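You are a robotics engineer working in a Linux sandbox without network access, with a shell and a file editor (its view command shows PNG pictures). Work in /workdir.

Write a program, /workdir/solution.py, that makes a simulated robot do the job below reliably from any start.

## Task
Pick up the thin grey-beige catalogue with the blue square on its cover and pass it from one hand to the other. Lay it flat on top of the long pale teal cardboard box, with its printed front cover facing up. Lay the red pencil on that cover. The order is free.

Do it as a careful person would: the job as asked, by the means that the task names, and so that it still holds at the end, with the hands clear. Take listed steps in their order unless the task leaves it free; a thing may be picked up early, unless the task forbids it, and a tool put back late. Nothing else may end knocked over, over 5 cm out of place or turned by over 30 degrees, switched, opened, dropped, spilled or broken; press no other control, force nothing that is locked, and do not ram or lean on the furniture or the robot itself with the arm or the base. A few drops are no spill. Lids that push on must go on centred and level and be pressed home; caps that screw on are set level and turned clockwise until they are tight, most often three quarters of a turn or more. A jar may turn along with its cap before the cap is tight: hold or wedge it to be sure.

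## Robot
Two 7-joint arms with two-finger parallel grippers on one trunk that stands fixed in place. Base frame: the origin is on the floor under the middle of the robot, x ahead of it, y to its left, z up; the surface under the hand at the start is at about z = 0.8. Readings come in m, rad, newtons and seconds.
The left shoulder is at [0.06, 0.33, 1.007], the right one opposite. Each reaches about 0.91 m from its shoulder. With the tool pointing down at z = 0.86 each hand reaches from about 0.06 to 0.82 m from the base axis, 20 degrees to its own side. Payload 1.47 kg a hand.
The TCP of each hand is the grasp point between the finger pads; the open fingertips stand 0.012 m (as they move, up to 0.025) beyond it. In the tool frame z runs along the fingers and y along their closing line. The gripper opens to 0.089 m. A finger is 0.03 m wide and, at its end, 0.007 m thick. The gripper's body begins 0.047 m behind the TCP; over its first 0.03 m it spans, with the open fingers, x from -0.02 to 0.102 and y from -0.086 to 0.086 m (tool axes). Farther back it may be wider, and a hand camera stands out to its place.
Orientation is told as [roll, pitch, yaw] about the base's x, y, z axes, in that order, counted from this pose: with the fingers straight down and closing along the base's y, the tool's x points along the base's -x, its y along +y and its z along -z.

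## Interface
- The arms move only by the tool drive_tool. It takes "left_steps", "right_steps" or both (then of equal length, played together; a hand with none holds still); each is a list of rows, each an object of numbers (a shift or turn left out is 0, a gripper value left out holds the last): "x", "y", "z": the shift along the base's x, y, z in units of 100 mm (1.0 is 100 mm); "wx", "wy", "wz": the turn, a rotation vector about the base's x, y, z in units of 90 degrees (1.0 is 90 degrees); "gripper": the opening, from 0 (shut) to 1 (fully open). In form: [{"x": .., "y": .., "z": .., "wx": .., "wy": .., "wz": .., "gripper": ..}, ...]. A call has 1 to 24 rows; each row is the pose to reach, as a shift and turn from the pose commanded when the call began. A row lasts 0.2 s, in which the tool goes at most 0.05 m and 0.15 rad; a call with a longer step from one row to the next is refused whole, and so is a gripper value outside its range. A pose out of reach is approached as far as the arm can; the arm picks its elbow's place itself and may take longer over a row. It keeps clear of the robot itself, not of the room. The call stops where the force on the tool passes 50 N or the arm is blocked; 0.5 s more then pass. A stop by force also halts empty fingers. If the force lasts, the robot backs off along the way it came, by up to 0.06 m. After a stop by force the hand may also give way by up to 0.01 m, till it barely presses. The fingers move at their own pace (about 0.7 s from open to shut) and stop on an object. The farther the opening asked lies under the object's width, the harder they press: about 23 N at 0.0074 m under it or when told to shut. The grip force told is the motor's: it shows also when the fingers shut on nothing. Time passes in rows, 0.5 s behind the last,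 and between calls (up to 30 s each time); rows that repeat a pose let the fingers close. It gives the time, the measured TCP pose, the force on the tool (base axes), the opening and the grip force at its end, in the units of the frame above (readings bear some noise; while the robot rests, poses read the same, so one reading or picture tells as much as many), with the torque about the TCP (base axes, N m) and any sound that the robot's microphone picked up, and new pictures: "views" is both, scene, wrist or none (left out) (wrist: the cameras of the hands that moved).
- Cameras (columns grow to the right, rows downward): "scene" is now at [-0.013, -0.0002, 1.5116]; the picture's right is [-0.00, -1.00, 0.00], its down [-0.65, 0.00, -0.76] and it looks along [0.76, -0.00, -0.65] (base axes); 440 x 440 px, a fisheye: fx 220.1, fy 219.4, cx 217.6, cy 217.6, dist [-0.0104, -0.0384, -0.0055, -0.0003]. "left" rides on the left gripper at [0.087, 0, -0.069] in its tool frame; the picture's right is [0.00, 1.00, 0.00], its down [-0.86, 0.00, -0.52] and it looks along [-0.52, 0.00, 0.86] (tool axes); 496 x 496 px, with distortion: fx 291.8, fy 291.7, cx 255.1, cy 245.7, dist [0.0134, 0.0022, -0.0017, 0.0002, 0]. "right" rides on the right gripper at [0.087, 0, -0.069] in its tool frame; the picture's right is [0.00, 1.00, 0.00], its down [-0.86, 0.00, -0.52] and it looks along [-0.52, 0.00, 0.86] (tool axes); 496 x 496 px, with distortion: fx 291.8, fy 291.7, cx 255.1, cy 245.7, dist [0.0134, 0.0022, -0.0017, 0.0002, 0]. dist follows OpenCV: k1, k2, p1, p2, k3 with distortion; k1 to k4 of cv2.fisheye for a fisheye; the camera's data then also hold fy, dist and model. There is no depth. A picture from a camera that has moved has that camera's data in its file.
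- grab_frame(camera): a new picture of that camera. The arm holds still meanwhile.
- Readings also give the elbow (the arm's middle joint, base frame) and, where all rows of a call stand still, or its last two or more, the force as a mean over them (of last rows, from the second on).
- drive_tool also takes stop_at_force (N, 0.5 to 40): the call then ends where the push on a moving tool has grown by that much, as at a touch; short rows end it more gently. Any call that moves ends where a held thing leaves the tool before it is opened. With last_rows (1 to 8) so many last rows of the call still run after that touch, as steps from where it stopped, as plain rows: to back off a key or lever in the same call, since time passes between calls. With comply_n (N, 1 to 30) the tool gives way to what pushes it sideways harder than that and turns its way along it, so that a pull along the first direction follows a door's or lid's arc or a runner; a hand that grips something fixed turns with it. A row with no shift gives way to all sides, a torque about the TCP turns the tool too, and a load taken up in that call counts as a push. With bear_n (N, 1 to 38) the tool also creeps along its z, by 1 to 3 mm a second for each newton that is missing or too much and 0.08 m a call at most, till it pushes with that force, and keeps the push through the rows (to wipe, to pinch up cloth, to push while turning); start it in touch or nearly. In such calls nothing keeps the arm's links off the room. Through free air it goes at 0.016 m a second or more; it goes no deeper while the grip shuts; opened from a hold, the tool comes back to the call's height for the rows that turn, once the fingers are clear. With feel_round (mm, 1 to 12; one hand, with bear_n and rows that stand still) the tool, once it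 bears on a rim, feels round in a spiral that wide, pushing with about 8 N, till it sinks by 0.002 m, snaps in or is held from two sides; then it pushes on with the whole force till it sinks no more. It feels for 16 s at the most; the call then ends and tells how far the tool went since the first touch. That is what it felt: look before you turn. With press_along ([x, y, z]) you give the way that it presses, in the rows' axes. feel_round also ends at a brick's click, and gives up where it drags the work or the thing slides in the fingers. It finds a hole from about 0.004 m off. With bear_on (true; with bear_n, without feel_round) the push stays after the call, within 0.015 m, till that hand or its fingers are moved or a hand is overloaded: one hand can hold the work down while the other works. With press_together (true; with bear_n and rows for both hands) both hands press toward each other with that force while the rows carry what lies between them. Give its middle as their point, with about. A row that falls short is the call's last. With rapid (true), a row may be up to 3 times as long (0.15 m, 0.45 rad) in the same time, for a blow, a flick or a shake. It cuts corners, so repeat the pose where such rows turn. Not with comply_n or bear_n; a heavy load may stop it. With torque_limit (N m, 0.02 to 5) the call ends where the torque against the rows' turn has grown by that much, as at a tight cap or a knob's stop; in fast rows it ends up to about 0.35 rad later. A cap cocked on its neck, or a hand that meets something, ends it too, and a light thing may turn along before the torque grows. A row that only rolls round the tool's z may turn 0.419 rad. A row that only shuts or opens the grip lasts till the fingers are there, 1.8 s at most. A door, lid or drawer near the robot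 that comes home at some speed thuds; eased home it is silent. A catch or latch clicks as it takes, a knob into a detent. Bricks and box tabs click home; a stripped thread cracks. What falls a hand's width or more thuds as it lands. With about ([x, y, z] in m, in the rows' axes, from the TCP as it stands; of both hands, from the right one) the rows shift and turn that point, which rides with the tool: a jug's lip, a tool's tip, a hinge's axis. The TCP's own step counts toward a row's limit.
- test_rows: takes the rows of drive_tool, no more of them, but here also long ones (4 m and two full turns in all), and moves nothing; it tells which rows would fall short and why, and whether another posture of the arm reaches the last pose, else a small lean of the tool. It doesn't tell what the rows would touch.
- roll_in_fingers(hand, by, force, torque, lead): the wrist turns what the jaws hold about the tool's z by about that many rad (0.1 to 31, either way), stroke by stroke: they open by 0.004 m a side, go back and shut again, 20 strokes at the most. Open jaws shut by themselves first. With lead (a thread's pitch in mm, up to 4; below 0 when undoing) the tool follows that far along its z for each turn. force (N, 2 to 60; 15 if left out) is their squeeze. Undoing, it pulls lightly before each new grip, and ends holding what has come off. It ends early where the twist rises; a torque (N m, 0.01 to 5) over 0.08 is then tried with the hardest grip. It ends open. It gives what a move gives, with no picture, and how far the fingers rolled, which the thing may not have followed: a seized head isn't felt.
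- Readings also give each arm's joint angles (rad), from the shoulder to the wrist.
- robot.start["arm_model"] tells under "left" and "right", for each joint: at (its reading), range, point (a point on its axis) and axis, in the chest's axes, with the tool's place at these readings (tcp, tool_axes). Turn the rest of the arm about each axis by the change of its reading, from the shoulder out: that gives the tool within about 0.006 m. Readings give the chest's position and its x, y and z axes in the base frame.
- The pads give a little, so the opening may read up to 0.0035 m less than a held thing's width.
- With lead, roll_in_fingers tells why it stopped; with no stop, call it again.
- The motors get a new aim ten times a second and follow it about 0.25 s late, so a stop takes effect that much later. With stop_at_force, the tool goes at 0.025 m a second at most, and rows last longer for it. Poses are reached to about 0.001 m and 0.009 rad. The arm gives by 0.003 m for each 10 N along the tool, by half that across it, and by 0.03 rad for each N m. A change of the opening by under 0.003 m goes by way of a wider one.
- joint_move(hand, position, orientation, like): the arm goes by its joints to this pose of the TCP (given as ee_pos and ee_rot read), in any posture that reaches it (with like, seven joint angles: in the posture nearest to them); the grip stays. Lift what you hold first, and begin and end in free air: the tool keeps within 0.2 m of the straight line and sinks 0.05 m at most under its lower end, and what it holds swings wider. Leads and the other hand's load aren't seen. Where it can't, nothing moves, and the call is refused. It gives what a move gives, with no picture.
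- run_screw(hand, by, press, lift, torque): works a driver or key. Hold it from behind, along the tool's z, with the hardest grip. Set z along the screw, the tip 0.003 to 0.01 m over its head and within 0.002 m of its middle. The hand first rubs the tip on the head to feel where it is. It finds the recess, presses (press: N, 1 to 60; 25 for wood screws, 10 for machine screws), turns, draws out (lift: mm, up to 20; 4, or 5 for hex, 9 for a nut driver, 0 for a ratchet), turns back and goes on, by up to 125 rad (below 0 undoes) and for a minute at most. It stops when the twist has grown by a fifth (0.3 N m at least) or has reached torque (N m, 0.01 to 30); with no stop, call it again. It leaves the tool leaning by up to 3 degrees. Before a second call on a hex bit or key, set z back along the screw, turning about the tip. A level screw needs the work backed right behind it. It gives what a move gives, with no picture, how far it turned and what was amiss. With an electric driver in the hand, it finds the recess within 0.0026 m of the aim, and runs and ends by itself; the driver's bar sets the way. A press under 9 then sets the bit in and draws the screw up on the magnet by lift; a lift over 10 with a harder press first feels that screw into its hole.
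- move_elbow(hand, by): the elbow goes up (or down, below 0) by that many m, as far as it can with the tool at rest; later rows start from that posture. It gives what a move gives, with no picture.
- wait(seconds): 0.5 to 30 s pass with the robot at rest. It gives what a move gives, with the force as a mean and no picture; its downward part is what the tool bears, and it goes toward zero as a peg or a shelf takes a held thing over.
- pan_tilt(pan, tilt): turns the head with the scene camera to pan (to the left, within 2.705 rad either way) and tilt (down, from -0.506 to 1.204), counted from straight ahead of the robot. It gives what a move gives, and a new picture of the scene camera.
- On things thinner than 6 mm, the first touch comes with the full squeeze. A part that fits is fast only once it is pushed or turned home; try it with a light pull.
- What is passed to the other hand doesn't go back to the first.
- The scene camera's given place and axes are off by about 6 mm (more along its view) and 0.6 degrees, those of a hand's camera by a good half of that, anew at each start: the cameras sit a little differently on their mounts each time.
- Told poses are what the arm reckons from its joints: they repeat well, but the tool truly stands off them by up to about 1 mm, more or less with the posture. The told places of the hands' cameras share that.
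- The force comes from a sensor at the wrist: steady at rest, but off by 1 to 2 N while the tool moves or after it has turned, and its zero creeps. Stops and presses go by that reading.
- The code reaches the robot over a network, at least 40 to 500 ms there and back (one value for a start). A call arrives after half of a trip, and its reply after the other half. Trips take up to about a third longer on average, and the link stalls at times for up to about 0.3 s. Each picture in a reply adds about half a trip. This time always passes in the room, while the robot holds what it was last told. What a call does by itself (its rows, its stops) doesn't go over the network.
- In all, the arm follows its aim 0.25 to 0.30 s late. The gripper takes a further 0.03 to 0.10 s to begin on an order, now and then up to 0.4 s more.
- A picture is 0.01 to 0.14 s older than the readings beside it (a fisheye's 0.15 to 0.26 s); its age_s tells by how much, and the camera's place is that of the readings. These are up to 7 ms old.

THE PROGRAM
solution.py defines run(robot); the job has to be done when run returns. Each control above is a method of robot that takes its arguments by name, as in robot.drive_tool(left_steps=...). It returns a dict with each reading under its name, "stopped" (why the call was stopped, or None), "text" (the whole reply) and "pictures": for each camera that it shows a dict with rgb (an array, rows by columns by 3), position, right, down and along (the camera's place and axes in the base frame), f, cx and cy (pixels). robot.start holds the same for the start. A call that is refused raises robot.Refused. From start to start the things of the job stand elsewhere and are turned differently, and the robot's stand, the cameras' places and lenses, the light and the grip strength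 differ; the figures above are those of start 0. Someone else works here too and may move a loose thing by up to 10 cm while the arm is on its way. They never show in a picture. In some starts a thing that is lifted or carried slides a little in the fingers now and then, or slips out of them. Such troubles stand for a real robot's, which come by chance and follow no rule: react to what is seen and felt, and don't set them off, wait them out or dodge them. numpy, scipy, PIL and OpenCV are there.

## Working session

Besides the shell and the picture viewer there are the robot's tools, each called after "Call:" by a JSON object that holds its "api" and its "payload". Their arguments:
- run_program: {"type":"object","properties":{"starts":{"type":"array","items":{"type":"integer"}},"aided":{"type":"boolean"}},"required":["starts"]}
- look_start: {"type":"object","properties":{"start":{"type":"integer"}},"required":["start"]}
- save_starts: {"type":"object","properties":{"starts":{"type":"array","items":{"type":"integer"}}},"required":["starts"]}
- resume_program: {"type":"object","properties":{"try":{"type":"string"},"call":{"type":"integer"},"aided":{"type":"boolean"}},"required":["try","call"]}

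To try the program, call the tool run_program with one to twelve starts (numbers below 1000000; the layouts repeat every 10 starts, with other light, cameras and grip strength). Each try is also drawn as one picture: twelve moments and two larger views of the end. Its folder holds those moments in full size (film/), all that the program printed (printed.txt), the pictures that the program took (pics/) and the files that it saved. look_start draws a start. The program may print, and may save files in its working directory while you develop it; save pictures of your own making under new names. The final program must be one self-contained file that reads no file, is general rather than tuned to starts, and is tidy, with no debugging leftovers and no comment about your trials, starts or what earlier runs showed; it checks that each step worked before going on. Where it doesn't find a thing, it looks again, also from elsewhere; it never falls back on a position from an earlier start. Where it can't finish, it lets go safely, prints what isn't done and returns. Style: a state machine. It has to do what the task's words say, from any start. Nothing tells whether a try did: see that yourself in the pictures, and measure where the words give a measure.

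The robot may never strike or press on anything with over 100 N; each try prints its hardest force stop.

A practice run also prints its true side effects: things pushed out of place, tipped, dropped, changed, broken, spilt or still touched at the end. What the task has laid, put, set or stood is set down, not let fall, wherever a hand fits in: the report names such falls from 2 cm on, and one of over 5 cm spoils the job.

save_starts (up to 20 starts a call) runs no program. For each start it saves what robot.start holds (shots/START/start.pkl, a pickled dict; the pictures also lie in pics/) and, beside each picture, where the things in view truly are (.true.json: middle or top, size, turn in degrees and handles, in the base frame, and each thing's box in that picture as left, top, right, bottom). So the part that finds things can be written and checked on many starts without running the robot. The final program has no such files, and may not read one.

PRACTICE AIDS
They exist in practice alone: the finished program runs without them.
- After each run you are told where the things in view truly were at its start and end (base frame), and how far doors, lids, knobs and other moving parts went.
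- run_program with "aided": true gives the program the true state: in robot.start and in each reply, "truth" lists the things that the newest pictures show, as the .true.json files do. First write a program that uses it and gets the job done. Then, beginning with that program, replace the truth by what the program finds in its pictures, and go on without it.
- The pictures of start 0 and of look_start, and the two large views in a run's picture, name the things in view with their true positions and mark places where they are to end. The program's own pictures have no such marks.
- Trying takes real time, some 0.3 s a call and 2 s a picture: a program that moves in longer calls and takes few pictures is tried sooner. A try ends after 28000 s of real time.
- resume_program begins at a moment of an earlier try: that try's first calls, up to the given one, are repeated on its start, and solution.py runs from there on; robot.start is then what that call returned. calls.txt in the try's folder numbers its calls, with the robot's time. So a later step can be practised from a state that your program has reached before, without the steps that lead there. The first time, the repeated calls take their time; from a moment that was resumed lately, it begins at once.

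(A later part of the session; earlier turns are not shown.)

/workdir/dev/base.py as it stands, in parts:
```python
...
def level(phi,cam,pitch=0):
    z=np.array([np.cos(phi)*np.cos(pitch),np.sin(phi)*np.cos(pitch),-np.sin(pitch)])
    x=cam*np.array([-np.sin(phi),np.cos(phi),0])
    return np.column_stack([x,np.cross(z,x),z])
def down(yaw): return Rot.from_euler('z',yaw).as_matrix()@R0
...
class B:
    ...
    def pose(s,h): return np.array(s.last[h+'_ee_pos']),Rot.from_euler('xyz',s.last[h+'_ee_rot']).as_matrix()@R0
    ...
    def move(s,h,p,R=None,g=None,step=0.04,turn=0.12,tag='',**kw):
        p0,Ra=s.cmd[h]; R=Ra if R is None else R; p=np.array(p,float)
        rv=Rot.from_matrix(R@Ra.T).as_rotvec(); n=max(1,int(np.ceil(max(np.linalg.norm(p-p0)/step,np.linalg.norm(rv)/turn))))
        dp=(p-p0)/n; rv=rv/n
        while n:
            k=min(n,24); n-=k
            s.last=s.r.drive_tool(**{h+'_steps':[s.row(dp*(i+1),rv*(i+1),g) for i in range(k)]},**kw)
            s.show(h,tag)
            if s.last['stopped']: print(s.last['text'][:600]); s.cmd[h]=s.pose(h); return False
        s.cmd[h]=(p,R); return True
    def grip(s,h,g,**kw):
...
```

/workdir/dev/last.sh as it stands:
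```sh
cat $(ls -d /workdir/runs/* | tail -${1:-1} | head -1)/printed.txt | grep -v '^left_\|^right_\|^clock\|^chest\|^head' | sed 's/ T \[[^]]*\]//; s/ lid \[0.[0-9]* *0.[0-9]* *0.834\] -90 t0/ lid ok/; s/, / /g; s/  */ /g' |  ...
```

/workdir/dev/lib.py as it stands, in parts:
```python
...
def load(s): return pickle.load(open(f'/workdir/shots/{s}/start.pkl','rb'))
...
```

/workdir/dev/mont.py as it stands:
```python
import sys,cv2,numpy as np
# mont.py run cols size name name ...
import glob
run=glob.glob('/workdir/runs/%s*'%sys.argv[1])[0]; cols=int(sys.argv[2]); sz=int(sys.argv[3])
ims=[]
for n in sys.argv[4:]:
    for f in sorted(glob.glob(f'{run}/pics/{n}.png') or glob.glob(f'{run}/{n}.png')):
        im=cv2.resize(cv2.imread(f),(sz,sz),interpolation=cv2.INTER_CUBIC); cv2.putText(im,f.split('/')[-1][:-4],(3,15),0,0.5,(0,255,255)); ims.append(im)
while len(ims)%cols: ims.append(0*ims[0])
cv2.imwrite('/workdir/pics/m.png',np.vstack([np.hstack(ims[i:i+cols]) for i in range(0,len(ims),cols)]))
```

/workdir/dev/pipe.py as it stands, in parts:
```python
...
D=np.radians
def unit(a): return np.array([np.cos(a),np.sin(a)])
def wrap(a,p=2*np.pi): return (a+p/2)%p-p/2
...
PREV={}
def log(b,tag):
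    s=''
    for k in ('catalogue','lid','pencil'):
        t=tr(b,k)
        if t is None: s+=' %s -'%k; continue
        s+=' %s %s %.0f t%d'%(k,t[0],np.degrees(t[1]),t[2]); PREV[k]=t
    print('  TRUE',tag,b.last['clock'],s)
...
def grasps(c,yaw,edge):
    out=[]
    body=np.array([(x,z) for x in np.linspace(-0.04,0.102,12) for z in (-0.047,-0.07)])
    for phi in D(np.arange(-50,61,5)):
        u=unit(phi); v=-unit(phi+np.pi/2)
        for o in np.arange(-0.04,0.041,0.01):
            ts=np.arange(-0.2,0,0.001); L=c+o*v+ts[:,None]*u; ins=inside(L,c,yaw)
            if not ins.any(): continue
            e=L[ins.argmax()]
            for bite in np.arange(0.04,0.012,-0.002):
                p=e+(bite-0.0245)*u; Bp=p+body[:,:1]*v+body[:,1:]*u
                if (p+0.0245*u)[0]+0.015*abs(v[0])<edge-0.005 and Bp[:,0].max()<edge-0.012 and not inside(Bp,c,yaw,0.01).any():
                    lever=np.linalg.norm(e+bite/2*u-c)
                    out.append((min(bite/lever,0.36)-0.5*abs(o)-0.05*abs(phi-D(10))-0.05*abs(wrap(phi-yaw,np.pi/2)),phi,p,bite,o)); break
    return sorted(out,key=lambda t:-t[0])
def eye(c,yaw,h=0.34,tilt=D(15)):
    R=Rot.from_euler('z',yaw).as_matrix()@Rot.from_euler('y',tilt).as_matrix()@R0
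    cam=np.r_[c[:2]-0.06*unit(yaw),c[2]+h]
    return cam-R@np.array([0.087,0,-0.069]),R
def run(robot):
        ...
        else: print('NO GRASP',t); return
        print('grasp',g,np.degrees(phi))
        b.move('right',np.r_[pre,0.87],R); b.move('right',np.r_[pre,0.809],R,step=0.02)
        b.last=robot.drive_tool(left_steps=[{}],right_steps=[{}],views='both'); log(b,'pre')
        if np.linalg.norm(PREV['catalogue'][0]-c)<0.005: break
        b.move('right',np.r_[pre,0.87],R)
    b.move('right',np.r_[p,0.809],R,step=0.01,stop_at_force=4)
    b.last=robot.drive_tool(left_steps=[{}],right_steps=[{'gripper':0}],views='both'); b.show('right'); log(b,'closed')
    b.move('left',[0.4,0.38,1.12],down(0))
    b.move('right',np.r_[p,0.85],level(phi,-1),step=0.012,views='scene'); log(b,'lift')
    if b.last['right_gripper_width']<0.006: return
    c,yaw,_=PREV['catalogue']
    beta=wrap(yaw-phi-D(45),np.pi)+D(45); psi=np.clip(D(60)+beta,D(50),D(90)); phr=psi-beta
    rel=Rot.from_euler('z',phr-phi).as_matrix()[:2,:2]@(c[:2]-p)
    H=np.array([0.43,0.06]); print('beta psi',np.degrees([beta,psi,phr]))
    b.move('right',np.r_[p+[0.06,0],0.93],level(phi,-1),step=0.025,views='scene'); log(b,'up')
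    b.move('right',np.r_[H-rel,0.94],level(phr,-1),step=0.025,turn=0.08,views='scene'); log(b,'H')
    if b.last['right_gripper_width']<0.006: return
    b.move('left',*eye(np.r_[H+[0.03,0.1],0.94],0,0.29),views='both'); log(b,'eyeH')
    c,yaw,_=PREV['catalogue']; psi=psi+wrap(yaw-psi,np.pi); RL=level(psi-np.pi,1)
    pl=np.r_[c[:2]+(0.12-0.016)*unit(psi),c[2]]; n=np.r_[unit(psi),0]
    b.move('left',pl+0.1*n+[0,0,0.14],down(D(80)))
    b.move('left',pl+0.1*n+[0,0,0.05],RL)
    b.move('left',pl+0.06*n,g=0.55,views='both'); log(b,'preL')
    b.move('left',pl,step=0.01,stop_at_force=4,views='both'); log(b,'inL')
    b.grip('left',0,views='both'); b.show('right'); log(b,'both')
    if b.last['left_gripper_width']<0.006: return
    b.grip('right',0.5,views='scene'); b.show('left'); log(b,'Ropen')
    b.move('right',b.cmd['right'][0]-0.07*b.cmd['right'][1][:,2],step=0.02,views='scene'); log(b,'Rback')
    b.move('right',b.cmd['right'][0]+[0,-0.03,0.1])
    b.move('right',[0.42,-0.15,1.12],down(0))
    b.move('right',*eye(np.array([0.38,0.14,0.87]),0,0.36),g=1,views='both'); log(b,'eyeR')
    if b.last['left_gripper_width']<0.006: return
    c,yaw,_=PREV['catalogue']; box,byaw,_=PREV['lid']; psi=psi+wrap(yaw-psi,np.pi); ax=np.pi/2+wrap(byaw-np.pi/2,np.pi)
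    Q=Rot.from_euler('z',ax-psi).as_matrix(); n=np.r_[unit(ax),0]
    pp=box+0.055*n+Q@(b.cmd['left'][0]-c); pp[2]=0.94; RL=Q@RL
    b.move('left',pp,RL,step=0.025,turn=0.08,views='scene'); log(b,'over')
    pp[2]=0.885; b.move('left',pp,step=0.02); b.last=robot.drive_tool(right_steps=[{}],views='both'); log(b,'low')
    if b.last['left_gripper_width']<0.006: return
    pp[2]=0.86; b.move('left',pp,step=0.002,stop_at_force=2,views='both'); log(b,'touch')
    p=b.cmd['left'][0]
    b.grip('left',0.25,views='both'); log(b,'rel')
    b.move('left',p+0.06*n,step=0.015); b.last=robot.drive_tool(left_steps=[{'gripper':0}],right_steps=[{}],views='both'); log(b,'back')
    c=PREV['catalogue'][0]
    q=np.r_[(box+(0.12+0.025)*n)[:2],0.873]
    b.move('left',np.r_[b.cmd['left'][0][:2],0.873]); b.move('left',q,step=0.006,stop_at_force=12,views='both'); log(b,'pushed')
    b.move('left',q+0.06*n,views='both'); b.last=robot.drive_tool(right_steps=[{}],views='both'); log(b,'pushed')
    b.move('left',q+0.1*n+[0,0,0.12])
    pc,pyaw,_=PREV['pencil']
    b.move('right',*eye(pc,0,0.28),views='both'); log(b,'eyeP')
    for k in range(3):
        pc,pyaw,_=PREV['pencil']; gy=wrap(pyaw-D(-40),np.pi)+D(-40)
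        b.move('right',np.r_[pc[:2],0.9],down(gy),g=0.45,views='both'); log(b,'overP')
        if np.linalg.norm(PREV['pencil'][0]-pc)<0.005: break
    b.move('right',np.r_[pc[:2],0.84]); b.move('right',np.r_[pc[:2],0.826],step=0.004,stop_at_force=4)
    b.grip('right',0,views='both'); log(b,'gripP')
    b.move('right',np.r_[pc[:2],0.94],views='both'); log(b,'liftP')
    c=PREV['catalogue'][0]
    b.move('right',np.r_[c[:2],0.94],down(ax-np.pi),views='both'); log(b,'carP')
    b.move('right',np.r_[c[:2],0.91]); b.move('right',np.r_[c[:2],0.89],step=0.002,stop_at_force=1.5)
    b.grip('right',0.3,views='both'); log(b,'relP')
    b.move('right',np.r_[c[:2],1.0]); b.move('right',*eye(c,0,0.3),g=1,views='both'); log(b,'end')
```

```bash
cd /workdir; sh dev/last.sh | tail -n +4 | head -10; cd dev; python3 mont.py 007 4 330 00[6-9]_scene 01[0-3]_scene
```

```text
(0.28 90 10) right t 11.2 p [0.3038 -0.0073 0.94] [-1.571 0.002 1.743] q [1.621 0.003 -0.073 2.756 -1.752 1.497 -1.948] el [0.061 -0.277 1.3] F [0.0 -0.3 -0.3] w 0.0122 0.1 
(0.32 70 20) right t 12.7 p [0.4016 0.0559 0.9405] [-1.571 0.002 1.918] q [1.503 0.136 -0.332 2.578 -2.257 1.25 -1.874] el [0.0831 -0.2428 1.2908] F [-0.1 0.1 -0.1] w 0.0122 0.0 
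(0.32 55 30) right t 13.9 p [0.4567 0.0562 0.9398] [-1.574 0.002 2.093] q [1.363 0.169 -0.433 2.536 -2.684 1.134 -1.702] el [0.101 -0.24 1.2879] F [-0.1 0.3 0.0] w 0.0122 0.1 
(0.32 50 45) right t 15.3 p [0.4404 0.0902 0.9401] [-1.574 0.002 2.351] q [1.321 0.18 -0.445 2.52 -3.03 1.11 -1.546] el [0.1061 -0.24 1.2871] F [-0.3 -0.1 -0.2] w 0.0122 0.1 
(0.32 40 60) right t 17.1 p [0.4282 0.0898 0.9406] [-1.569 0.001 2.618] q [2.293 1.281 -1.388 2.573 -3.058 1.312 -0.354] el [-0.0891 -0.0828 1.0819] F [-0.4 0.1 -0.2] w 0.0122 0.1 
(0.32 30 75) right t 18.5 p [0.4011 0.0689 0.9398] [-1.569 -0.002 2.878] q [2.189 1.475 -1.368 2.672 -3.046 1.789 -0.18] el [-0.0681 -0.0619 1.0241] F [-0.1 -0.1 -0.5] w 0.0122 0.2 
(0.32 20 90) right t 19.9 p [0.3601 0.0261 0.9401] [-1.569 -0.002 3.138] q [2.032 1.705 -1.304 2.74 -2.827 2.29 0.03] el [-0.0231 -0.0489 0.9539] F [-0.2 0.0 0.0] w 0.0122 0.1 
(0.32 10 105) right t 21.3 p [0.3105 -0.0361 0.9398] [-1.569 -0.002 -2.883] q [1.749 1.747 -1.258 2.745 -2.642 2.843 0.155] el [0.0581 -0.0399 0.9401] F [-0.1 -0.1 -0.3] w 0.0122 0.1 
(0.38 -10 105) right t 23.3 p [0.3371 -0.0908 0.9415] [-1.571 0.002 -2.885] q [1.513 1.955 -1.223 2.587 -2.032 2.882 0.632] el [0.125 -0.068 0.881] F [-0.4 0.0 0.0] w 0.0122 0.0 STOP:stopped in row 4 (right hand): the arm was bloc
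SHORT ["right hand out of reach approached as far as the arm can: row 4 (row 4: the arm would meet the robot's body; short by 0.026 m and 0.0 rad)"]
```

View /workdir/pics/m.png

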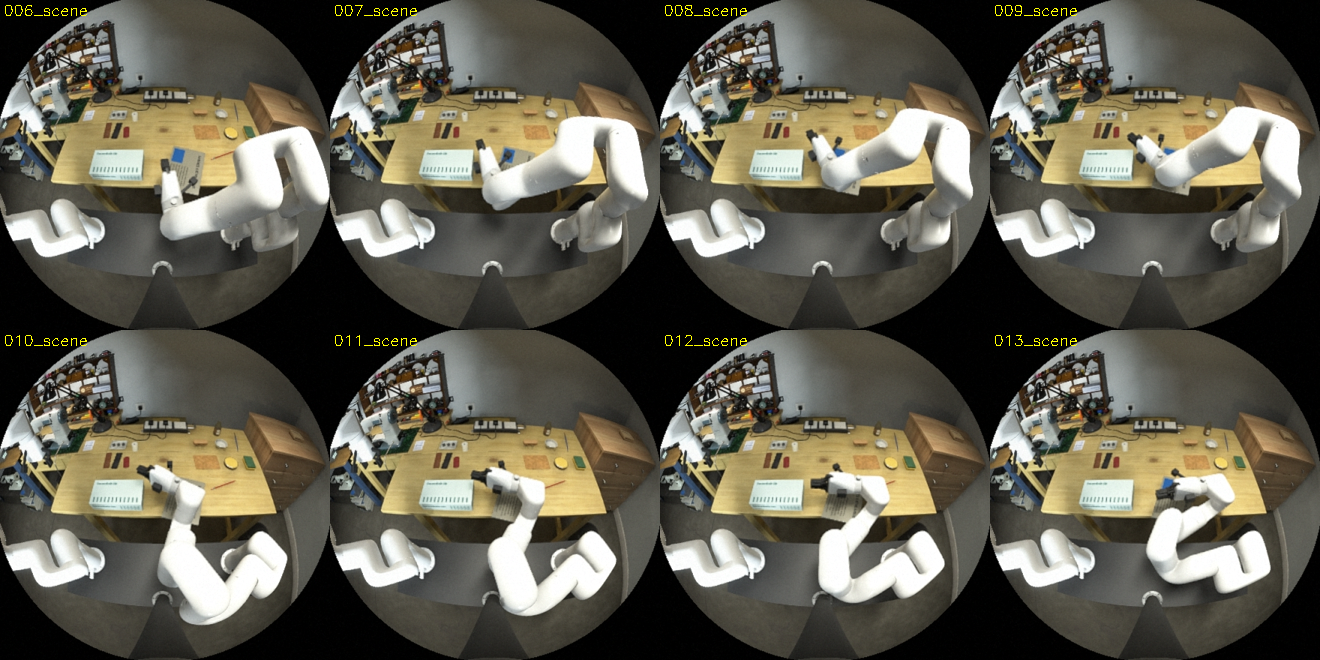

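```bash
cd /workdir/dev; python3 - <<'EOF'
s=open('base.py').read()
s=s.replace("""            if s.last['stopped']: print(s.last['text'][:600]); s.cmd[h]=s.pose(h); return False
""","""            if s.last['stopped']: s.cmd[h]=s.pose(h); return False
            if 'out of reach' in s.last['text']:
                print('SHORT',[l for l in s.last['text'].split('\\n') if 'reach' in l]); s.cmd[h]=s.pose(h); raise SystemExit
""")
open('base.py','w').write(s)
s=open('pipe.py').read()
s=s.replace("""                    out.append((min(bite/lever,0.36)-0.5*abs(o)-0.05*abs(phi-D(10))-0.05*abs(wrap(phi-yaw,np.pi/2)),phi,p,bite,o)); break""",
"""                    w=p-0.247*u
                    if np.linalg.norm(w-SR)>0.2 and np.linalg.norm(w-[-0.1,0])>0.115 and np.linalg.norm(w-0.055*u-[-0.1,0])>0.115:
                        out.append((min(bite/lever,0.36)-0.5*abs(o)-0.03*abs(phi)-0.05*abs(wrap(phi-yaw,np.pi/2)),phi,p,bite,o))
                    break""")
s=s.replace("def eye(","""SR=np.array([0.06,-0.33]); SL=np.array([0.06,0.33])
def rot(a): return np.array([[np.cos(a),-np.sin(a)],[np.sin(a),np.cos(a)]])
def handover(rel,beta,box):
    best=None
    for dx in np.arange(-0.04,0.121,0.02):
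      for dy in np.arange(-0.12,0.061,0.02):
        H=box+[dx,dy]
        for phr in D(np.arange(0,76,5)):
            p=H-rot(phr)@rel; w=p-0.247*unit(phr); d=w-SR
            if not(np.linalg.norm(d)>0.24 and np.arctan2(d[1],d[0])-phr>D(18) and np.linalg.norm(w-[-0.1,0])>0.16 and np.linalg.norm(w-SL)>0.26 and np.linalg.norm(H-SL)>0.26): continue
            for gam in D(np.array([0,10,20])):
                psi=phr+beta; pl=H+0.104*unit(psi); ok=True
                for k in (0.247,0.33):
                    d=pl+k*unit(psi+gam)-SL
                    ok&=0.26<np.linalg.norm(d)<0.58
                if not ok: continue
                cost=np.hypot(1.5*dx,dy)+0.2*gam+0.04*abs(psi-np.pi/2)
                if best is None or cost<best[0]: best=(cost,H,phr,gam)
    return best
def eye(""")
a=s.index("    beta=wrap("); e=s.index("    b.move('left',pl+0.1*n+[0,0,0.14]")
s=s[:a]+"""    beta=wrap(yaw-phi-D(45),np.pi)+D(45); rel=rot(-phi)@(c[:2]-p)
    _,H,phr,gam=handover(rel,beta,PREV['lid'][0][:2]); psi=phr+beta; print('H',H,'beta psi phr gam',np.degrees([beta,psi,phr,gam]))
    b.move('right',np.r_[p,0.895],level(phi,-1),step=0.025,views='scene'); log(b,'up')
    b.move('right',np.r_[H-rot(phr)@rel,0.935],level(phr,-1),step=0.025,turn=0.08,views='scene'); log(b,'H')
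    if b.last['right_gripper_width']<0.006: return
    b.move('left',*eye(np.r_[H+[0.03,0.05],0.94],0,0.29),views='both'); log(b,'eyeH')
    c,yaw,_=PREV['catalogue']; psi=psi+wrap(yaw-psi,np.pi); RL=level(psi+gam-np.pi,1)
    n=np.r_[unit(psi+gam),0]; pl=np.r_[c[:2]+0.12*unit(psi),c[2]]-0.014*n
"""+s[e:]
s=s.replace("b.move('left',pl+0.1*n+[0,0,0.14],down(D(80)))","b.move('left',[0.42,0.38,1.1],down(D(70)))")
s=s.replace("pl+0.1*n+[0,0,0.05],RL","pl+0.08*n+[0,0,0.05],RL")
s=s.replace("""    b.move('right',b.cmd['right'][0]+[0,-0.03,0.1])
    b.move('right',[0.42,-0.15,1.12],down(0))
""","""    b.move('right',[0.3,-0.02,0.98],level(D(15),-1))
    b.move('right',[0.42,-0.15,1.12],down(0))
""")
s=s.replace("b.move('left',[0.4,0.38,1.12],down(0))","b.move('left',[0.42,0.36,1.12],down(0))")
s=s.replace("eye(np.array([0.38,0.14,0.87]),0,0.36)","eye(PREV['lid'][0]+[0,-0.08,0.035],0,0.36)")
s=s.replace("""    b.move('left',p+0.06*n,step=0.015); b.last=robot.drive_tool(left_steps=[{'gripper':0}],right_steps=[{}],views='both'); log(b,'back')
""","""    b.move('left',p-0.06*RL[:,2],step=0.015); b.last=robot.drive_tool(left_steps=[{'gripper':0}],right_steps=[{}],views='both'); log(b,'back')
""")
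s=s.replace("b.move('left',np.r_[b.cmd['left'][0][:2],0.873]); b.move('left',q,step=0.006","b.move('left',q+0.075*n,level(ax-np.pi,1,D(5))); b.move('left',q,step=0.006")
s=s.replace("b.move('left',pp,RL,step=0.025","pp[2]=0.92; b.move('left',pp,RL,step=0.025")
open('pipe.py','w').write(s)
EOF
cat base.py pipe.py > ../solution.py
```

```text
(no output)
```

Call:
{"api": "run_program", "payload": {"starts": [0], "aided": true}}

```text
start 0: the program crashed; ended at 28 s after 16 calls; force stops 0; side effects: catalogue is still touched; picture: runs/008_start0/film.png
truly, at the start (base frame, m): spares catalogue middle [0.367, -0.104, 0.805], turned 165.0 degrees; buttonhole kit box lid middle [0.37, 0.22, 0.834], turned -90.0 degrees; pencil middle [0.457, -0.324, 0.804], turned -69.0 degrees; leather panel middle [0.62, -0.25, 0.801], turned -87.0 degrees; leather wax tin middle [0.61, -0.4, 0.811], turned -90.0 degrees; nail brush middle [0.77, -0.23, 0.817], turned -85.0 degrees; sponge middle [0.62, -0.53, 0.816]; leather tab middle [0.61, 0.215, 0.801], turned -83.0 degrees; dip dish middle [0.77, -0.37, 0.815], turned -90.0 degrees; leather strap middle [0.625, 0.275, 0.801], turned -95.0 degrees; heavy thread spool middle [0.72, 0.175, 0.822], turned -90.0 degrees; leather strap middle [0.63, 0.335, 0.801], turned -86.0 degrees
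truly, at the end (base frame, m): spares catalogue middle [0.367, -0.104, 0.848], turned 165.0 degrees; buttonhole kit box lid middle [0.37, 0.22, 0.834], turned -90.0 degrees; pencil middle [0.457, -0.324, 0.804], turned -69.0 degrees; leather strap middle [0.63, 0.335, 0.801], turned -86.0 degrees; leather strap middle [0.625, 0.275, 0.801], turned -95.0 degrees; leather panel middle [0.62, -0.25, 0.801], turned -87.0 degrees; leather tab middle [0.61, 0.215, 0.801], turned -83.0 degrees
, 0.2] T [0.01, -0.03, 0.01] w 0.0889 0.0 
  TRUE eye 15.5  catalogue [ 0.367 -0.104  0.805] 165 t0 lid [0.37  0.22  0.834] -90 t0 pencil [ 0.457 -0.324  0.804] -69 t0
  TRUE eye2 16.3  catalogue [ 0.367 -0.104  0.805] 165 t0 lid [0.37  0.22  0.834] -90 t0 pencil [ 0.457 -0.324  0.804] -69 t0
grasp (np.float64(0.29693387650810954), np.float64(0.0), array([ 0.249, -0.134]), np.float64(0.038), np.float64(0.030000000000000006)) 0.0
 right t 17.4 p [0.1955, -0.134, 0.8704] [-1.505, 0.002, 1.573] q [1.801, 0.14, 0.278, 2.868, -1.07, 1.606, -1.676] el [0.0249, -0.245, 1.29] F [0.1, 0.0, 0.0] T [0.02, 0.03, -0.1] w 0.0357 0.1 
 right t 18.8 p [0.1953, -0.1336, 0.8091] [-1.505, 0.0, 1.567] q [1.843, 0.459, 0.187, 2.756, -1.129, 1.55, -1.477] el [0.0029, -0.1631, 1.247] F [-0.1, 0.0, -0.2] T [0.03, -0.03, -0.07] w 0.0357 0.0 
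  TRUE pre 19.6  catalogue [ 0.367 -0.104  0.805] 165 t0 lid [0.37  0.22  0.834] -90 t0 pencil [ 0.457 -0.324  0.804] -69 t0
 right t 22.3 p [0.2491, -0.1345, 0.8089] [-1.503, 0.002, 1.568] q [1.738, 0.44, 0.073, 2.813, -1.34, 1.508, -1.457] el [0.0281, -0.161, 1.2499] F [0.1, -0.2, 0.0] T [0.0, 0.0, 0.03] w 0.0357 0.0 
 right t 23.5 p [0.249, -0.1335, 0.8096] [-1.522, -0.001, 1.567] q [1.744, 0.461, 0.072, 2.801, -1.335, 1.524, -1.445] el [0.026, -0.1558, 1.2461] F [0.5, 0.1, 0.9] T [0.13, -0.6, 0.03] w 0.0122 23.2 
  TRUE closed 23.5  catalogue [ 0.368 -0.104  0.807] 165 t1 lid [0.37  0.22  0.834] -90 t0 pencil [ 0.457 -0.324  0.804] -69 t0
 left t 26.2 p [0.4191, 0.3601, 1.1202] [-0.002, 0.0, -0.005] q [0.871, -0.539, -0.679, 1.963, -0.326, 1.611, -2.896] el [0.0109, 0.4388, 1.279] F [-0.3, -0.6, 0.0] T [0.07, -0.05, 0.0] w 0.0889 0.0 
 right t 27.8 p [0.2479, -0.1333, 0.8502] [-1.566, 0.002, 1.572] q [1.751, 0.3, 0.099, 2.864, -1.295, 1.588, -1.545] el [0.0301, -0.1969, 1.271] F [0.2, 0.1, -3.0] T [-0.09, 0.4, -0.01] w 0.0106 23.1 
  TRUE lift 27.8  catalogue [ 0.367 -0.104  0.848] 165 t1 lid [0.37  0.22  0.834] -90 t0 pencil [ 0.457 -0.324  0.804] -69 t0
Traceback (most recent call last):
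  File "solution.py", line 130, in run
    _,H,phr,gam=handover(rel,beta,PREV['lid'][0][:2]); psi=phr+beta; print('H',H,'beta psi phr gam',np.degrees([beta,psi,phr,gam]))
    ^^^^^^^^^^^
TypeError: cannot unpack non-iterable NoneType object
```

```bash
cd /workdir; sh dev/last.sh | sed 's/ el \[[^]]*\]//; s/ pencil \[ 0.457 -0.324 0.804\] -69 t0//' | tail -n +21 | head -70
```

```text
 TRUE lift 27.8 catalogue [ 0.367 -0.104 0.848] 165 t1 lid ok
Traceback (most recent call last):
 File "solution.py" line 130 in run
 _,H,phr,gam=handover(rel,beta,PREV['lid'][0][:2]); psi=phr+beta; print('H',H,'beta psi phr gam',np.degrees([beta,psi,phr,gam]))
 ^^^^^^^^^^^
TypeError: cannot unpack non-iterable NoneType object
```

```bash
cd /workdir/dev; cat > t2.py <<'EOF'
from lib import *; from kin import *
np.set_printoptions(precision=2,suppress=True,linewidth=200)
D=np.radians
def unit(a): return np.array([np.cos(a),np.sin(a)])
def rot(a): return np.array([[np.cos(a),-np.sin(a)],[np.sin(a),np.cos(a)]])
SR=np.array([0.06,-0.33]); SL=np.array([0.06,0.33])
def handover(rel,beta,box):
    best=None
    for dx in np.arange(-0.06,0.121,0.02):
      for dy in np.arange(-0.2,0.081,0.02):
        H=box+[dx,dy]
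        for phr in D(np.arange(0,76,3)):
            p=H-rot(phr)@rel; w=p-0.247*unit(phr); d=w-SR
            if not(np.linalg.norm(d)>0.21 and np.arctan2(d[1],d[0])-phr>D(16) and np.linalg.norm(w-[-0.1,0])>0.15 and np.linalg.norm(w-SL)>0.26 and np.linalg.norm(H-SL)>0.24): continue
            for gam in D(np.array([0,10,20,30])):
                psi=phr+beta; pl=H+0.104*unit(psi); ok=True
                for k in (0.247,0.31):
                    d=pl+k*unit(psi+gam)-SL
                    ok&=0.24<np.linalg.norm(d)<0.61
                if not ok: continue
                cost=np.hypot(1.5*dx,dy)+0.1*gam+0.04*abs(psi-np.pi/2)
                if best is None or cost<best[0]: best=(cost,H,phr,gam)
    return best
st=load(2); L=Arm(st,'left'); R=Arm(st,'right')
for box in ([0.37,0.22],[0.37,0.17],[0.27,0.22]):
  for beta in (-40,-30,-15,0,20,40,70,90,110,130):
    rel=np.array([0.11,0]) if beta<50 else np.array([0.075,0])
    b=handover(rel,D(beta),np.array(box))
    if b is None: print(box,beta,None); continue
    _,H,phr,gam=b; psi=phr+D(beta)
    ql=L.ik(np.r_[H+0.104*unit(psi)+0.06*unit(psi+gam),0.935],level(psi+gam-np.pi,1),[0,0.4,-0.4,2,1,2,-1.4])
    qr=R.ik(np.r_[H-rot(phr)@rel,0.935],level(phr,-1),[1.5,0.1,-0.2,2.7,-2.4,1.3,-1.8])
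    print(box,beta,H,np.degrees([phr,psi,gam]),ql,qr)
EOF
python3 t2.py
```

```text
[0.37, 0.22] -40 [0.33 0.22] [57. 17. 30.] [-0.1   0.91 -0.31  1.34  0.85  2.43 -1.13] [ 1.48  0.02 -0.23  2.73 -2.87  1.2  -1.67]
[0.37, 0.22] -30 [0.35 0.22] [54. 24. 30.] [-0.14  0.9  -0.34  1.37  0.92  2.41 -1.11] [ 1.47  0.05 -0.23  2.7  -2.82  1.19 -1.68]
[0.37, 0.22] -15 [0.37 0.22] [51. 36. 20.] [-0.18  0.93 -0.35  1.32  0.94  2.43 -1.1 ] [ 1.47  0.08 -0.23  2.66 -2.77  1.18 -1.7 ]
[0.37, 0.22] 0 [0.37 0.22] [51. 51.  0.] [-0.19  0.96 -0.35  1.26  0.85  2.49 -1.16] [ 1.47  0.08 -0.23  2.66 -2.77  1.18 -1.7 ]
[0.37, 0.22] 20 [0.37 0.22] [51. 71.  0.] [-0.22  0.72 -0.48  1.74  0.89  2.31 -1.26] [ 1.47  0.08 -0.23  2.66 -2.77  1.18 -1.7 ]
[0.37, 0.22] 40 [0.37 0.22] [51. 91.  0.] [-0.27  0.48 -0.6   2.17  0.93  2.14 -1.31] [ 1.47  0.08 -0.23  2.66 -2.77  1.18 -1.7 ]
[0.37, 0.22] 70 [0.37 0.22] [ 30. 100.   0.] [-0.28  0.36 -0.67  2.36  0.94  2.06 -1.32] [ 1.57  0.3  -0.13  2.35 -2.15  1.25 -1.95]
[0.37, 0.22] 90 [0.37 0.2 ] [ 24. 114.   0.] [-0.3   0.07 -0.79  2.71  0.95  1.84 -1.29] [ 1.59  0.32 -0.1   2.33 -2.    1.32 -2.  ]
[0.37, 0.22] 110 [0.45 0.12] [  9. 119.   0.] [-0.08 -0.1  -0.6   2.88  1.39  1.58 -1.22] [ 1.52  0.33 -0.17  2.32 -1.87  1.36 -2.02]
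[0.37, 0.22] 130 [0.37 0.2 ] [ 48. 178.  30.] [-0.25 -1.35  1.97  2.42  3.02 -1.03  0.5 ] [ 1.46  0.13 -0.24  2.59 -2.72  1.17 -1.71]
[0.37, 0.17] -40 [0.33 0.17] [54. 14. 30.] [-0.01  0.9  -0.26  1.36  0.9   2.38 -1.07] [ 1.48 -0.1  -0.23  2.88 -2.82  1.24 -1.71]
[0.37, 0.17] -30 [0.35 0.17] [51. 21. 30.] [-0.05  0.88 -0.3   1.41  0.97  2.35 -1.06] [ 1.47 -0.07 -0.23  2.84 -2.77  1.24 -1.72]
[0.37, 0.17] -15 [0.37 0.17] [51. 36. 20.] [-0.09  0.86 -0.33  1.44  0.99  2.34 -1.07] [ 1.44 -0.04 -0.27  2.82 -2.84  1.22 -1.69]
[0.37, 0.17] 0 [0.37 0.17] [51. 51.  0.] [-0.11  0.89 -0.33  1.39  0.89  2.4  -1.12] [ 1.44 -0.04 -0.27  2.82 -2.84  1.22 -1.69]
[0.37, 0.17] 20 [0.37 0.17] [51. 71.  0.] [-0.14  0.63 -0.46  1.87  0.94  2.22 -1.23] [ 1.44 -0.04 -0.27  2.82 -2.84  1.22 -1.69]
[0.37, 0.17] 40 [0.37 0.17] [51. 91.  0.] [-0.18  0.37 -0.58  2.31  0.98  2.04 -1.28] [ 1.44 -0.04 -0.27  2.82 -2.84  1.22 -1.69]
[0.37, 0.17] 70 [0.37 0.17] [21. 91.  0.] [-0.18  0.37 -0.58  2.31  0.98  2.04 -1.28] [ 1.6   0.28 -0.09  2.39 -1.94  1.36 -2.  ]
[0.37, 0.17] 90 [0.37 0.17] [ 21. 111.   0.] [-0.24  0.04 -0.75  2.74  0.99  1.81 -1.28] [ 1.6   0.28 -0.09  2.39 -1.94  1.36 -2.  ]
[0.37, 0.17] 110 [0.41 0.07] [  0. 110.   0.] [-0.02 -0.08 -0.55  2.87  1.35  1.6  -1.23] [ 1.59  0.31 -0.11  2.35 -1.62  1.51 -2.05]
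[0.37, 0.17] 130 [0.37 0.17] [ 45. 175.  30.] [-0.24 -1.38  1.95  2.37  3.02 -1.03  0.47] [ 1.47  0.08 -0.23  2.67 -2.66  1.21 -1.74]
[0.27, 0.22] -40 [0.27 0.2 ] [60. 20.  0.] [ 0.06  0.93 -0.19  1.26  0.52  2.51 -1.3 ] [ 1.55 -0.09 -0.16  2.87 -2.78  1.24 -1.71]
[0.27, 0.22] -30 [0.27 0.2 ] [60. 30.  0.] [ 0.01  0.84 -0.26  1.44  0.57  2.44 -1.32] [ 1.55 -0.09 -0.16  2.87 -2.78  1.24 -1.71]
[0.27, 0.22] -15 [0.27 0.2 ] [60. 45.  0.] [-0.06  0.71 -0.36  1.7   0.63  2.34 -1.36] [ 1.55 -0.09 -0.16  2.87 -2.78  1.24 -1.71]
[0.27, 0.22] 0 [0.27 0.2 ] [60. 60.  0.] [-0.13  0.58 -0.46  1.95  0.67  2.25 -1.39] [ 1.55 -0.09 -0.16  2.87 -2.78  1.24 -1.71]
[0.27, 0.22] 20 [0.27 0.2 ] [60. 80.  0.] [-0.22  0.4  -0.61  2.27  0.7   2.13 -1.42] [ 1.55 -0.09 -0.16  2.87 -2.78  1.24 -1.71]
[0.27, 0.22] 40 [0.27 0.2 ] [51. 91.  0.] [-0.28  0.29 -0.71  2.45  0.7   2.05 -1.43] [ 1.64 -0.02 -0.07  2.8  -2.42  1.29 -1.81]
[0.27, 0.22] 70 [0.29 0.24] [ 42. 112.   0.] [-0.44  0.18 -0.91  2.61  0.67  1.99 -1.43] [ 1.62  0.23 -0.07  2.46 -2.27  1.25 -1.9 ]
[0.27, 0.22] 90 [0.35 0.2 ] [ 24. 114.   0.] [-0.33  0.04 -0.83  2.74  0.88  1.84 -1.31] [ 1.62  0.31 -0.08  2.34 -1.96  1.35 -2.01]
[0.27, 0.22] 110 [0.27 0.18] [ 60. 170.  30.] [-2.49 -1.98 -1.8   2.39  0.05  2.84  0.52] [ 1.52 -0.05 -0.19  2.82 -2.84  1.22 -1.69]
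[0.27, 0.22] 130 [0.27 0.2 ] [ 57. 187.  10.] [-2.46 -1.98 -1.8   2.39  0.08  2.86  0.54] [ 1.55  0.02 -0.15  2.74 -2.71  1.22 -1.72]
```

```bash
cd /workdir/dev; python3 - <<'EOF'
s=open('pipe.py').read(); t=open('t2.py').read()
h=t[t.index('def handover'):t.index('st=load')].replace("if not ok: continue","if not ok or psi+gam>D(122): continue")
s=s[:s.index('def handover')]+h+s[s.index('def eye('):]
open('pipe.py','w').write(s)
EOF
cat base.py pipe.py > ../solution.py
```

```text
(no output)
```

Call:
{"api": "run_program", "payload": {"starts": [0], "aided": true}}

```text
start 0: the program ran to its end; ended at 56 s after 29 calls; force stops 0; side effects: catalogue is still touched; picture: runs/009_start0/film.png
truly, at the start (base frame, m): spares catalogue middle [0.367, -0.104, 0.805], turned 165.0 degrees; buttonhole kit box lid middle [0.37, 0.22, 0.834], turned -90.0 degrees; pencil middle [0.457, -0.324, 0.804], turned -69.0 degrees; leather panel middle [0.62, -0.25, 0.801], turned -87.0 degrees; leather wax tin middle [0.61, -0.4, 0.811], turned -90.0 degrees; nail brush middle [0.77, -0.23, 0.817], turned -85.0 degrees; sponge middle [0.62, -0.53, 0.816]; leather tab middle [0.61, 0.215, 0.801], turned -83.0 degrees; dip dish middle [0.77, -0.37, 0.815], turned -90.0 degrees; leather strap middle [0.625, 0.275, 0.801], turned -95.0 degrees; heavy thread spool middle [0.72, 0.175, 0.822], turned -90.0 degrees; leather strap middle [0.63, 0.335, 0.801], turned -86.0 degrees
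truly, at the end (base frame, m): spares catalogue middle [0.37, 0.22, 0.931], turned -144.0 degrees; buttonhole kit box lid middle [0.37, 0.22, 0.834], turned -90.0 degrees; buttonhole kit box middle [0.37, 0.22, 0.829], turned -90.0 degrees; leather tab middle [0.61, 0.215, 0.801], turned -83.0 degrees; leather strap middle [0.625, 0.275, 0.801], turned -95.0 degrees; leather strap middle [0.63, 0.335, 0.801], turned -86.0 degrees; heavy thread spool middle [0.72, 0.175, 0.822], turned -90.0 degrees; empty bobbin middle [0.76, 0.29, 0.809], turned -90.0 degrees; empty bobbin middle [0.76, 0.258, 0.809], turned -90.0 degrees; bobbin tray middle [0.76, 0.29, 0.806], turned -94.0 degrees; full bobbin middle [0.76, 0.322, 0.809], turned -90.0 degrees; repair ticket middle [0.784, 0.515, 0.801], its own corners [[0.732, 0.547, 0.8], [0.737, 0.477, 0.8], [0.837, 0.484, 0.8], [0.832, 0.554, 0.8]], 100% lying open; sewing machine cord middle [0.867, 0.352, 0.812]
.37  0.22  0.834] -90 t0 pencil [ 0.457 -0.324  0.804] -69 t0
 left t 44.1 p [0.4587, 0.2792, 0.9329] [1.573, -0.002, 2.547] q [0.19, 0.911, -0.724, 1.553, 1.059, 2.492, -1.276] el [0.318, 0.3161, 1.156] F [-0.2, 0.2, 0.1] T [0.0, 0.0, 0.02] w 0.0486 0.0 
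  TRUE inL 44.1  catalogue [0.37  0.22  0.933] -144 t1 lid [0.37  0.22  0.834] -90 t0 pencil [ 0.457 -0.324  0.804] -69 t0
grip left t 45.4 p [0.4589, 0.2794, 0.933] [1.572, 0.002, 2.547] q [0.188, 0.911, -0.723, 1.552, 1.059, 2.492, -1.279] el [0.318, 0.3161, 1.156] F [0.0, 0.1, 0.1] T [-0.05, -0.07, 0.0] w 0.011 22.6 
 right t 45.4 p [0.3189, 0.1089, 0.9345] [-1.572, 0.004, 2.459] q [1.323, 0.042, -0.175, 2.712, -2.862, 1.199, -1.672] el [0.0852, -0.27, 1.2981] F [-0.1, 0.0, -3.0] T [-0.37, 0.29, -0.02] w 0.0106 23.1 
  TRUE both 45.4  catalogue [0.37  0.22  0.934] -144 t1 lid [0.37  0.22  0.834] -90 t0 pencil [ 0.457 -0.324  0.804] -69 t0
grip right t 46.4 p [0.319, 0.109, 0.9351] [-1.574, 0.004, 2.459] q [1.323, 0.04, -0.173, 2.712, -2.862, 1.196, -1.674] el [0.0841, -0.271, 1.2979] F [-0.2, -0.3, -0.1] T [-0.03, 0.02, 0.0] w 0.0448 0.0 
 left t 46.4 p [0.4589, 0.2794, 0.9324] [1.562, 0.002, 2.546] q [0.192, 0.906, -0.728, 1.555, 1.056, 2.485, -1.281] el [0.3169, 0.3152, 1.1572] F [0.3, 0.0, 0.1] T [0.21, -0.29, -0.05] w 0.011 22.7 
  TRUE Ropen 46.4  catalogue [0.37  0.22  0.931] -144 t1 lid [0.37  0.22  0.834] -90 t0 pencil [ 0.457 -0.324  0.804] -69 t0
 right t 47.8 p [0.2746, 0.0549, 0.935] [-1.573, 0.003, 2.461] q [1.449, -0.157, -0.23, 2.943, -2.793, 1.253, -1.726] el [0.072, -0.3269, 1.3039] F [-0.3, 0.4, 0.2] T [-0.06, 0.06, -0.1] w 0.0448 0.1 
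  TRUE Rback 47.8  catalogue [0.37  0.22  0.931] -144 t1 lid [0.37  0.22  0.834] -90 t0 pencil [ 0.457 -0.324  0.804] -69 t0
 right t 49.6 p [0.2996, -0.0195, 0.9801] [-1.573, 0.0, 1.834] q [1.564, -0.272, -0.044, 2.887, -1.848, 1.426, -2.079] el [0.062, -0.3579, 1.303] F [-0.2, -0.2, -0.5] T [0.0, -0.07, 0.0] w 0.0448 0.0 
 right t 54.0 p [0.4194, -0.1493, 1.1207] [-0.002, 0.002, 0.005] q [1.473, -0.379, -0.798, 1.841, -0.267, 1.573, -2.433] el [0.09, -0.4078, 1.293] F [-0.4, 0.0, -0.1] T [-0.03, -0.06, 0.07] w 0.0448 0.1 
 right t 56.2 p [0.3772, 0.1326, 1.1394] [-0.002, 0.253, 0.0] q [1.023, 0.792, -0.667, 0.401, 0.719, 2.189, -2.283] el [0.2111, -0.144, 1.183] F [-0.1, -0.2, -0.1] T [0.01, -0.03, 0.08] w 0.0889 0.1 
SHORT ['right hand out of reach, approached as far as the arm can: row 8 (row 8: the arm is stretched; short by 0.008 m and 0.0 rad)']
```

```bash
cd /workdir; sh dev/last.sh | sed 's/ el \[[^]]*\]//; s/ pencil \[ 0.457 -0.324 0.804\] -69 t0//' | tail -n +22 | head -70
```

```text
H [0.37 0.22] beta psi phr gam [-15. 36. 51. 20.]
 right t 28.8 p [0.2481 -0.1339 0.8941] [-1.571 0.0 1.569] q [1.747 0.054 0.127 2.941 -1.269 1.621 -1.709] F [-0.2 0.1 -3.3] w 0.0106 23.3 
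 TRUE up 28.8 catalogue [ 0.367 -0.104 0.893] 165 t1 lid ok
 right t 32.1 p [0.3183 0.1095 0.9342] [-1.566 0.007 2.459] q [1.325 0.038 -0.175 2.71 -2.859 1.185 -1.679] F [0.0 0.0 -3.1] w 0.011 22.6 
 TRUE H 32.1 catalogue [0.37 0.221 0.933] -144 t1 lid ok
 left t 33.3 p [0.4067 0.2703 1.1411] [0.0 0.26 -0.002] q [0.993 -0.237 -0.716 1.689 -0.082 1.881 -2.848] F [-0.1 -0.2 0.0] w 0.0889 0.1 
 TRUE eyeH 33.3 catalogue [0.37 0.22 0.933] -144 t1 lid ok
 left t 36.2 p [0.4199 0.3796 1.0994] [0.0 0.002 1.224] q [0.611 -0.475 -0.565 2.03 -0.244 1.522 -1.808] F [0.1 -0.2 -0.1] w 0.0889 0.0 
 left t 40.1 p [0.5044 0.3458 0.983] [1.573 -0.002 2.546] q [-0.049 1.025 -0.695 1.152 1.197 2.681 -1.058] F [0.0 0.4 0.1] w 0.0889 0.0 
 left t 41.1 p [0.4926 0.3284 0.9334] [1.574 -0.002 2.546] q [0.007 1.047 -0.679 1.262 1.117 2.588 -1.187] F [0.0 0.2 0.1] w 0.0486 0.1 
 TRUE preL 41.1 catalogue [0.37 0.22 0.933] -144 t1 lid ok
 left t 44.1 p [0.4587 0.2792 0.9329] [1.573 -0.002 2.547] q [0.19 0.911 -0.724 1.553 1.059 2.492 -1.276] F [-0.2 0.2 0.1] w 0.0486 0.0 
 TRUE inL 44.1 catalogue [0.37 0.22 0.933] -144 t1 lid ok
grip left t 45.4 p [0.4589 0.2794 0.933] [1.572 0.002 2.547] q [0.188 0.911 -0.723 1.552 1.059 2.492 -1.279] F [0.0 0.1 0.1] w 0.011 22.6 
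 right t 45.4 p [0.3189 0.1089 0.9345] [-1.572 0.004 2.459] q [1.323 0.042 -0.175 2.712 -2.862 1.199 -1.672] F [-0.1 0.0 -3.0] w 0.0106 23.1 
 TRUE both 45.4 catalogue [0.37 0.22 0.934] -144 t1 lid ok
grip right t 46.4 p [0.319 0.109 0.9351] [-1.574 0.004 2.459] q [1.323 0.04 -0.173 2.712 -2.862 1.196 -1.674] F [-0.2 -0.3 -0.1] w 0.0448 0.0 
 left t 46.4 p [0.4589 0.2794 0.9324] [1.562 0.002 2.546] q [0.192 0.906 -0.728 1.555 1.056 2.485 -1.281] F [0.3 0.0 0.1] w 0.011 22.7 
 TRUE Ropen 46.4 catalogue [0.37 0.22 0.931] -144 t1 lid ok
 right t 47.8 p [0.2746 0.0549 0.935] [-1.573 0.003 2.461] q [1.449 -0.157 -0.23 2.943 -2.793 1.253 -1.726] F [-0.3 0.4 0.2] w 0.0448 0.1 
 TRUE Rback 47.8 catalogue [0.37 0.22 0.931] -144 t1 lid ok
 right t 49.6 p [0.2996 -0.0195 0.9801] [-1.573 0.0 1.834] q [1.564 -0.272 -0.044 2.887 -1.848 1.426 -2.079] F [-0.2 -0.2 -0.5] w 0.0448 0.0 
 right t 54.0 p [0.4194 -0.1493 1.1207] [-0.002 0.002 0.005] q [1.473 -0.379 -0.798 1.841 -0.267 1.573 -2.433] F [-0.4 0.0 -0.1] w 0.0448 0.1 
 right t 56.2 p [0.3772 0.1326 1.1394] [-0.002 0.253 0.0] q [1.023 0.792 -0.667 0.401 0.719 2.189 -2.283] F [-0.1 -0.2 -0.1] w 0.0889 0.1 
SHORT ['right hand out of reach approached as far as the arm can: row 8 (row 8: the arm is stretched; short by 0.008 m and 0.0 rad)']
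```

```bash
cd /workdir/dev; python3 - <<'EOF'
s=open('pipe.py').read()
s=s.replace("cam=np.r_[c[:2]-0.06*unit(yaw),c[2]+h]","cam=np.r_[c[:2]-h*np.tan(D(21)-tilt)*unit(yaw),c[2]+h]")
s=s.replace("eye(PREV['lid'][0]+[0,-0.08,0.035],0,0.36)","eye(PREV['lid'][0]+[0,0,0.035],D(55),0.29,D(-12))")
s=s.replace("eye(c,0,0.3),g=1","eye(PREV['lid'][0]+[0,0,0.035],D(55),0.29,D(-12)),g=1")
s=s.replace("np.r_[c[:2],1.0])","np.r_[c[:2],0.98])")
open('pipe.py','w').write(s)
EOF
cat base.py pipe.py > ../solution.py
```

```text
(no output)
```

Call:
{"api": "resume_program", "payload": {"try": "009_start0", "call": 0, "aided": true}}

```text
refused: call: 1 to 29 in that try
```

```bash
cd /workdir; sh dev/last.sh | sed 's/ el \[[^]]*\]//; s/ pencil \[ 0.457 -0.324 0.804\] -69 t0//' | tail -n +46 | head -70
```

```text
SHORT ['right hand out of reach approached as far as the arm can: row 8 (row 8: the arm is stretched; short by 0.008 m and 0.0 rad)']
```

Call:
{"api": "run_program", "payload": {"starts": [0], "aided": true}}

```text
start 0: the program ran to its end; ended at 105 s after 53 calls; force stops 0; side effects: none; picture: runs/010_start0/film.png
truly, at the start (base frame, m): spares catalogue middle [0.367, -0.104, 0.805], turned 165.0 degrees; buttonhole kit box lid middle [0.37, 0.22, 0.834], turned -90.0 degrees; pencil middle [0.457, -0.324, 0.804], turned -69.0 degrees; leather panel middle [0.62, -0.25, 0.801], turned -87.0 degrees; leather wax tin middle [0.61, -0.4, 0.811], turned -90.0 degrees; nail brush middle [0.77, -0.23, 0.817], turned -85.0 degrees; sponge middle [0.62, -0.53, 0.816]; leather tab middle [0.61, 0.215, 0.801], turned -83.0 degrees; dip dish middle [0.77, -0.37, 0.815], turned -90.0 degrees; leather strap middle [0.625, 0.275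, 0.801], turned -95.0 degrees; heavy thread spool middle [0.72, 0.175, 0.822], turned -90.0 degrees; leather strap middle [0.63, 0.335, 0.801], turned -86.0 degrees
truly, at the end (base frame, m): spares catalogue middle [0.369, 0.22, 0.868], turned -90.0 degrees; buttonhole kit box lid middle [0.37, 0.22, 0.834], turned -90.0 degrees; pencil middle [0.368, 0.22, 0.878], turned -90.0 degrees; buttonhole kit box middle [0.37, 0.22, 0.829], turned -90.0 degrees; leather strap middle [0.63, 0.335, 0.801], turned -86.0 degrees; leather strap middle [0.625, 0.275, 0.801], turned -95.0 degrees; leather tab middle [0.61, 0.215, 0.801], turned -83.0 degrees
truly, parts that move: knee lever turns from 0 (shut) to 12 (open) degrees: -0 at the start, -0 to -0 on the way, -0 at the end
03, -1.196, 2.498, 0.012, 0.644, -1.937] el [0.113, -0.328, 1.3] F [-0.2, -0.4, 0.1] T [0.07, -0.02, 0.0] w 0.0395 0.1 
grip right t 90.1 p [0.4569, -0.3248, 0.8253] [0.002, 0.003, -1.201] q [1.208, 0.01, -1.194, 2.494, 0.024, 0.644, -1.946] el [0.1141, -0.3259, 1.3] F [0.0, -0.3, 0.3] T [0.05, -0.01, 0.0] w 0.0076 23.1 
  TRUE gripP 90.1  catalogue [0.369 0.22  0.868] -90 t0 lid [0.37  0.22  0.834] -90 t0 pencil [ 0.457 -0.324  0.804] -69 t1
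 right t 91.4 p [0.4565, -0.3241, 0.9398] [0.002, 0.004, -1.202] q [1.068, -0.393, -0.977, 2.334, -0.367, 1.063, -1.628] el [0.0571, -0.4249, 1.289] F [0.3, -0.1, -0.1] T [0.02, 0.04, 0.0] w 0.0076 22.3 
  TRUE liftP 91.4  catalogue [0.369 0.22  0.868] -90 t0 lid [0.37  0.22  0.834] -90 t0 pencil [ 0.457 -0.324  0.918] -69 t2
 right t 94.8 p [0.3684, 0.2201, 0.9402] [0.0, -0.003, -1.573] q [1.37, 0.63, -0.456, 1.299, 0.272, 1.276, -0.658] el [0.125, -0.1278, 1.216] F [-0.1, 0.1, 0.3] T [-0.02, -0.05, 0.0] w 0.0076 22.8 
  TRUE carP 94.8  catalogue [0.369 0.22  0.868] -90 t0 lid [0.37  0.22  0.834] -90 t0 pencil [0.368 0.221 0.919] -90 t2
 right t 95.7 p [0.3681, 0.2208, 0.9118] [0.0, 0.0, -1.569] q [1.395, 0.653, -0.48, 1.354, 0.304, 1.206, -0.679] el [0.1209, -0.1221, 1.211] F [-0.4, 0.0, 0.6] T [0.0, -0.07, 0.0] w 0.0072 22.9 
 right t 97.9 p [0.3685, 0.2197, 0.8994] [-0.002, -0.001, -1.569] q [1.393, 0.66, -0.471, 1.377, 0.305, 1.178, -0.682] el [0.122, -0.1211, 1.21] F [-0.1, -0.6, 0.4] T [0.1, 0.0, 0.01] w 0.0072 23.3 STOP:stopped in row 8 (right hand): the force on the tool changed by as much as was asked; the commanded pose now lies on the row's line, as far along as the tool got
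grip right t 99.0 p [0.3685, 0.2197, 0.8994] [-0.002, -0.001, -1.569] q [1.393, 0.66, -0.471, 1.377, 0.305, 1.178, -0.682] el [0.122, -0.1211, 1.21] F [0.3, -0.5, -0.3] T [0.07, 0.04, 0.0] w 0.0262 0.0 
  TRUE relP 99.0  catalogue [0.369 0.22  0.868] -90 t0 lid [0.37  0.22  0.834] -90 t0 pencil [0.368 0.22  0.878] -90 t0
 right t 100.3 p [0.3683, 0.2201, 0.9799] [0.0, -0.001, -1.569] q [1.36, 0.618, -0.463, 1.203, 0.265, 1.381, -0.651] el [0.1269, -0.1309, 1.219] F [-0.1, -0.3, 0.1] T [0.05, -0.01, 0.0] w 0.0262 0.1 
 right t 105.3 p [0.3187, 0.1474, 1.1098] [-0.003, -0.206, 0.958] q [1.253, 0.059, -0.175, 1.621, -0.017, 1.257, -3.016] el [0.0902, -0.267, 1.296] F [-0.1, -0.3, 0.0] T [0.12, 0.07, -0.07] w 0.0889 0.0 
  TRUE end 105.3  catalogue [0.369 0.22  0.868] -90 t0 lid [0.37  0.22  0.834] -90 t0 pencil [0.368 0.22  0.878] -90 t0
```

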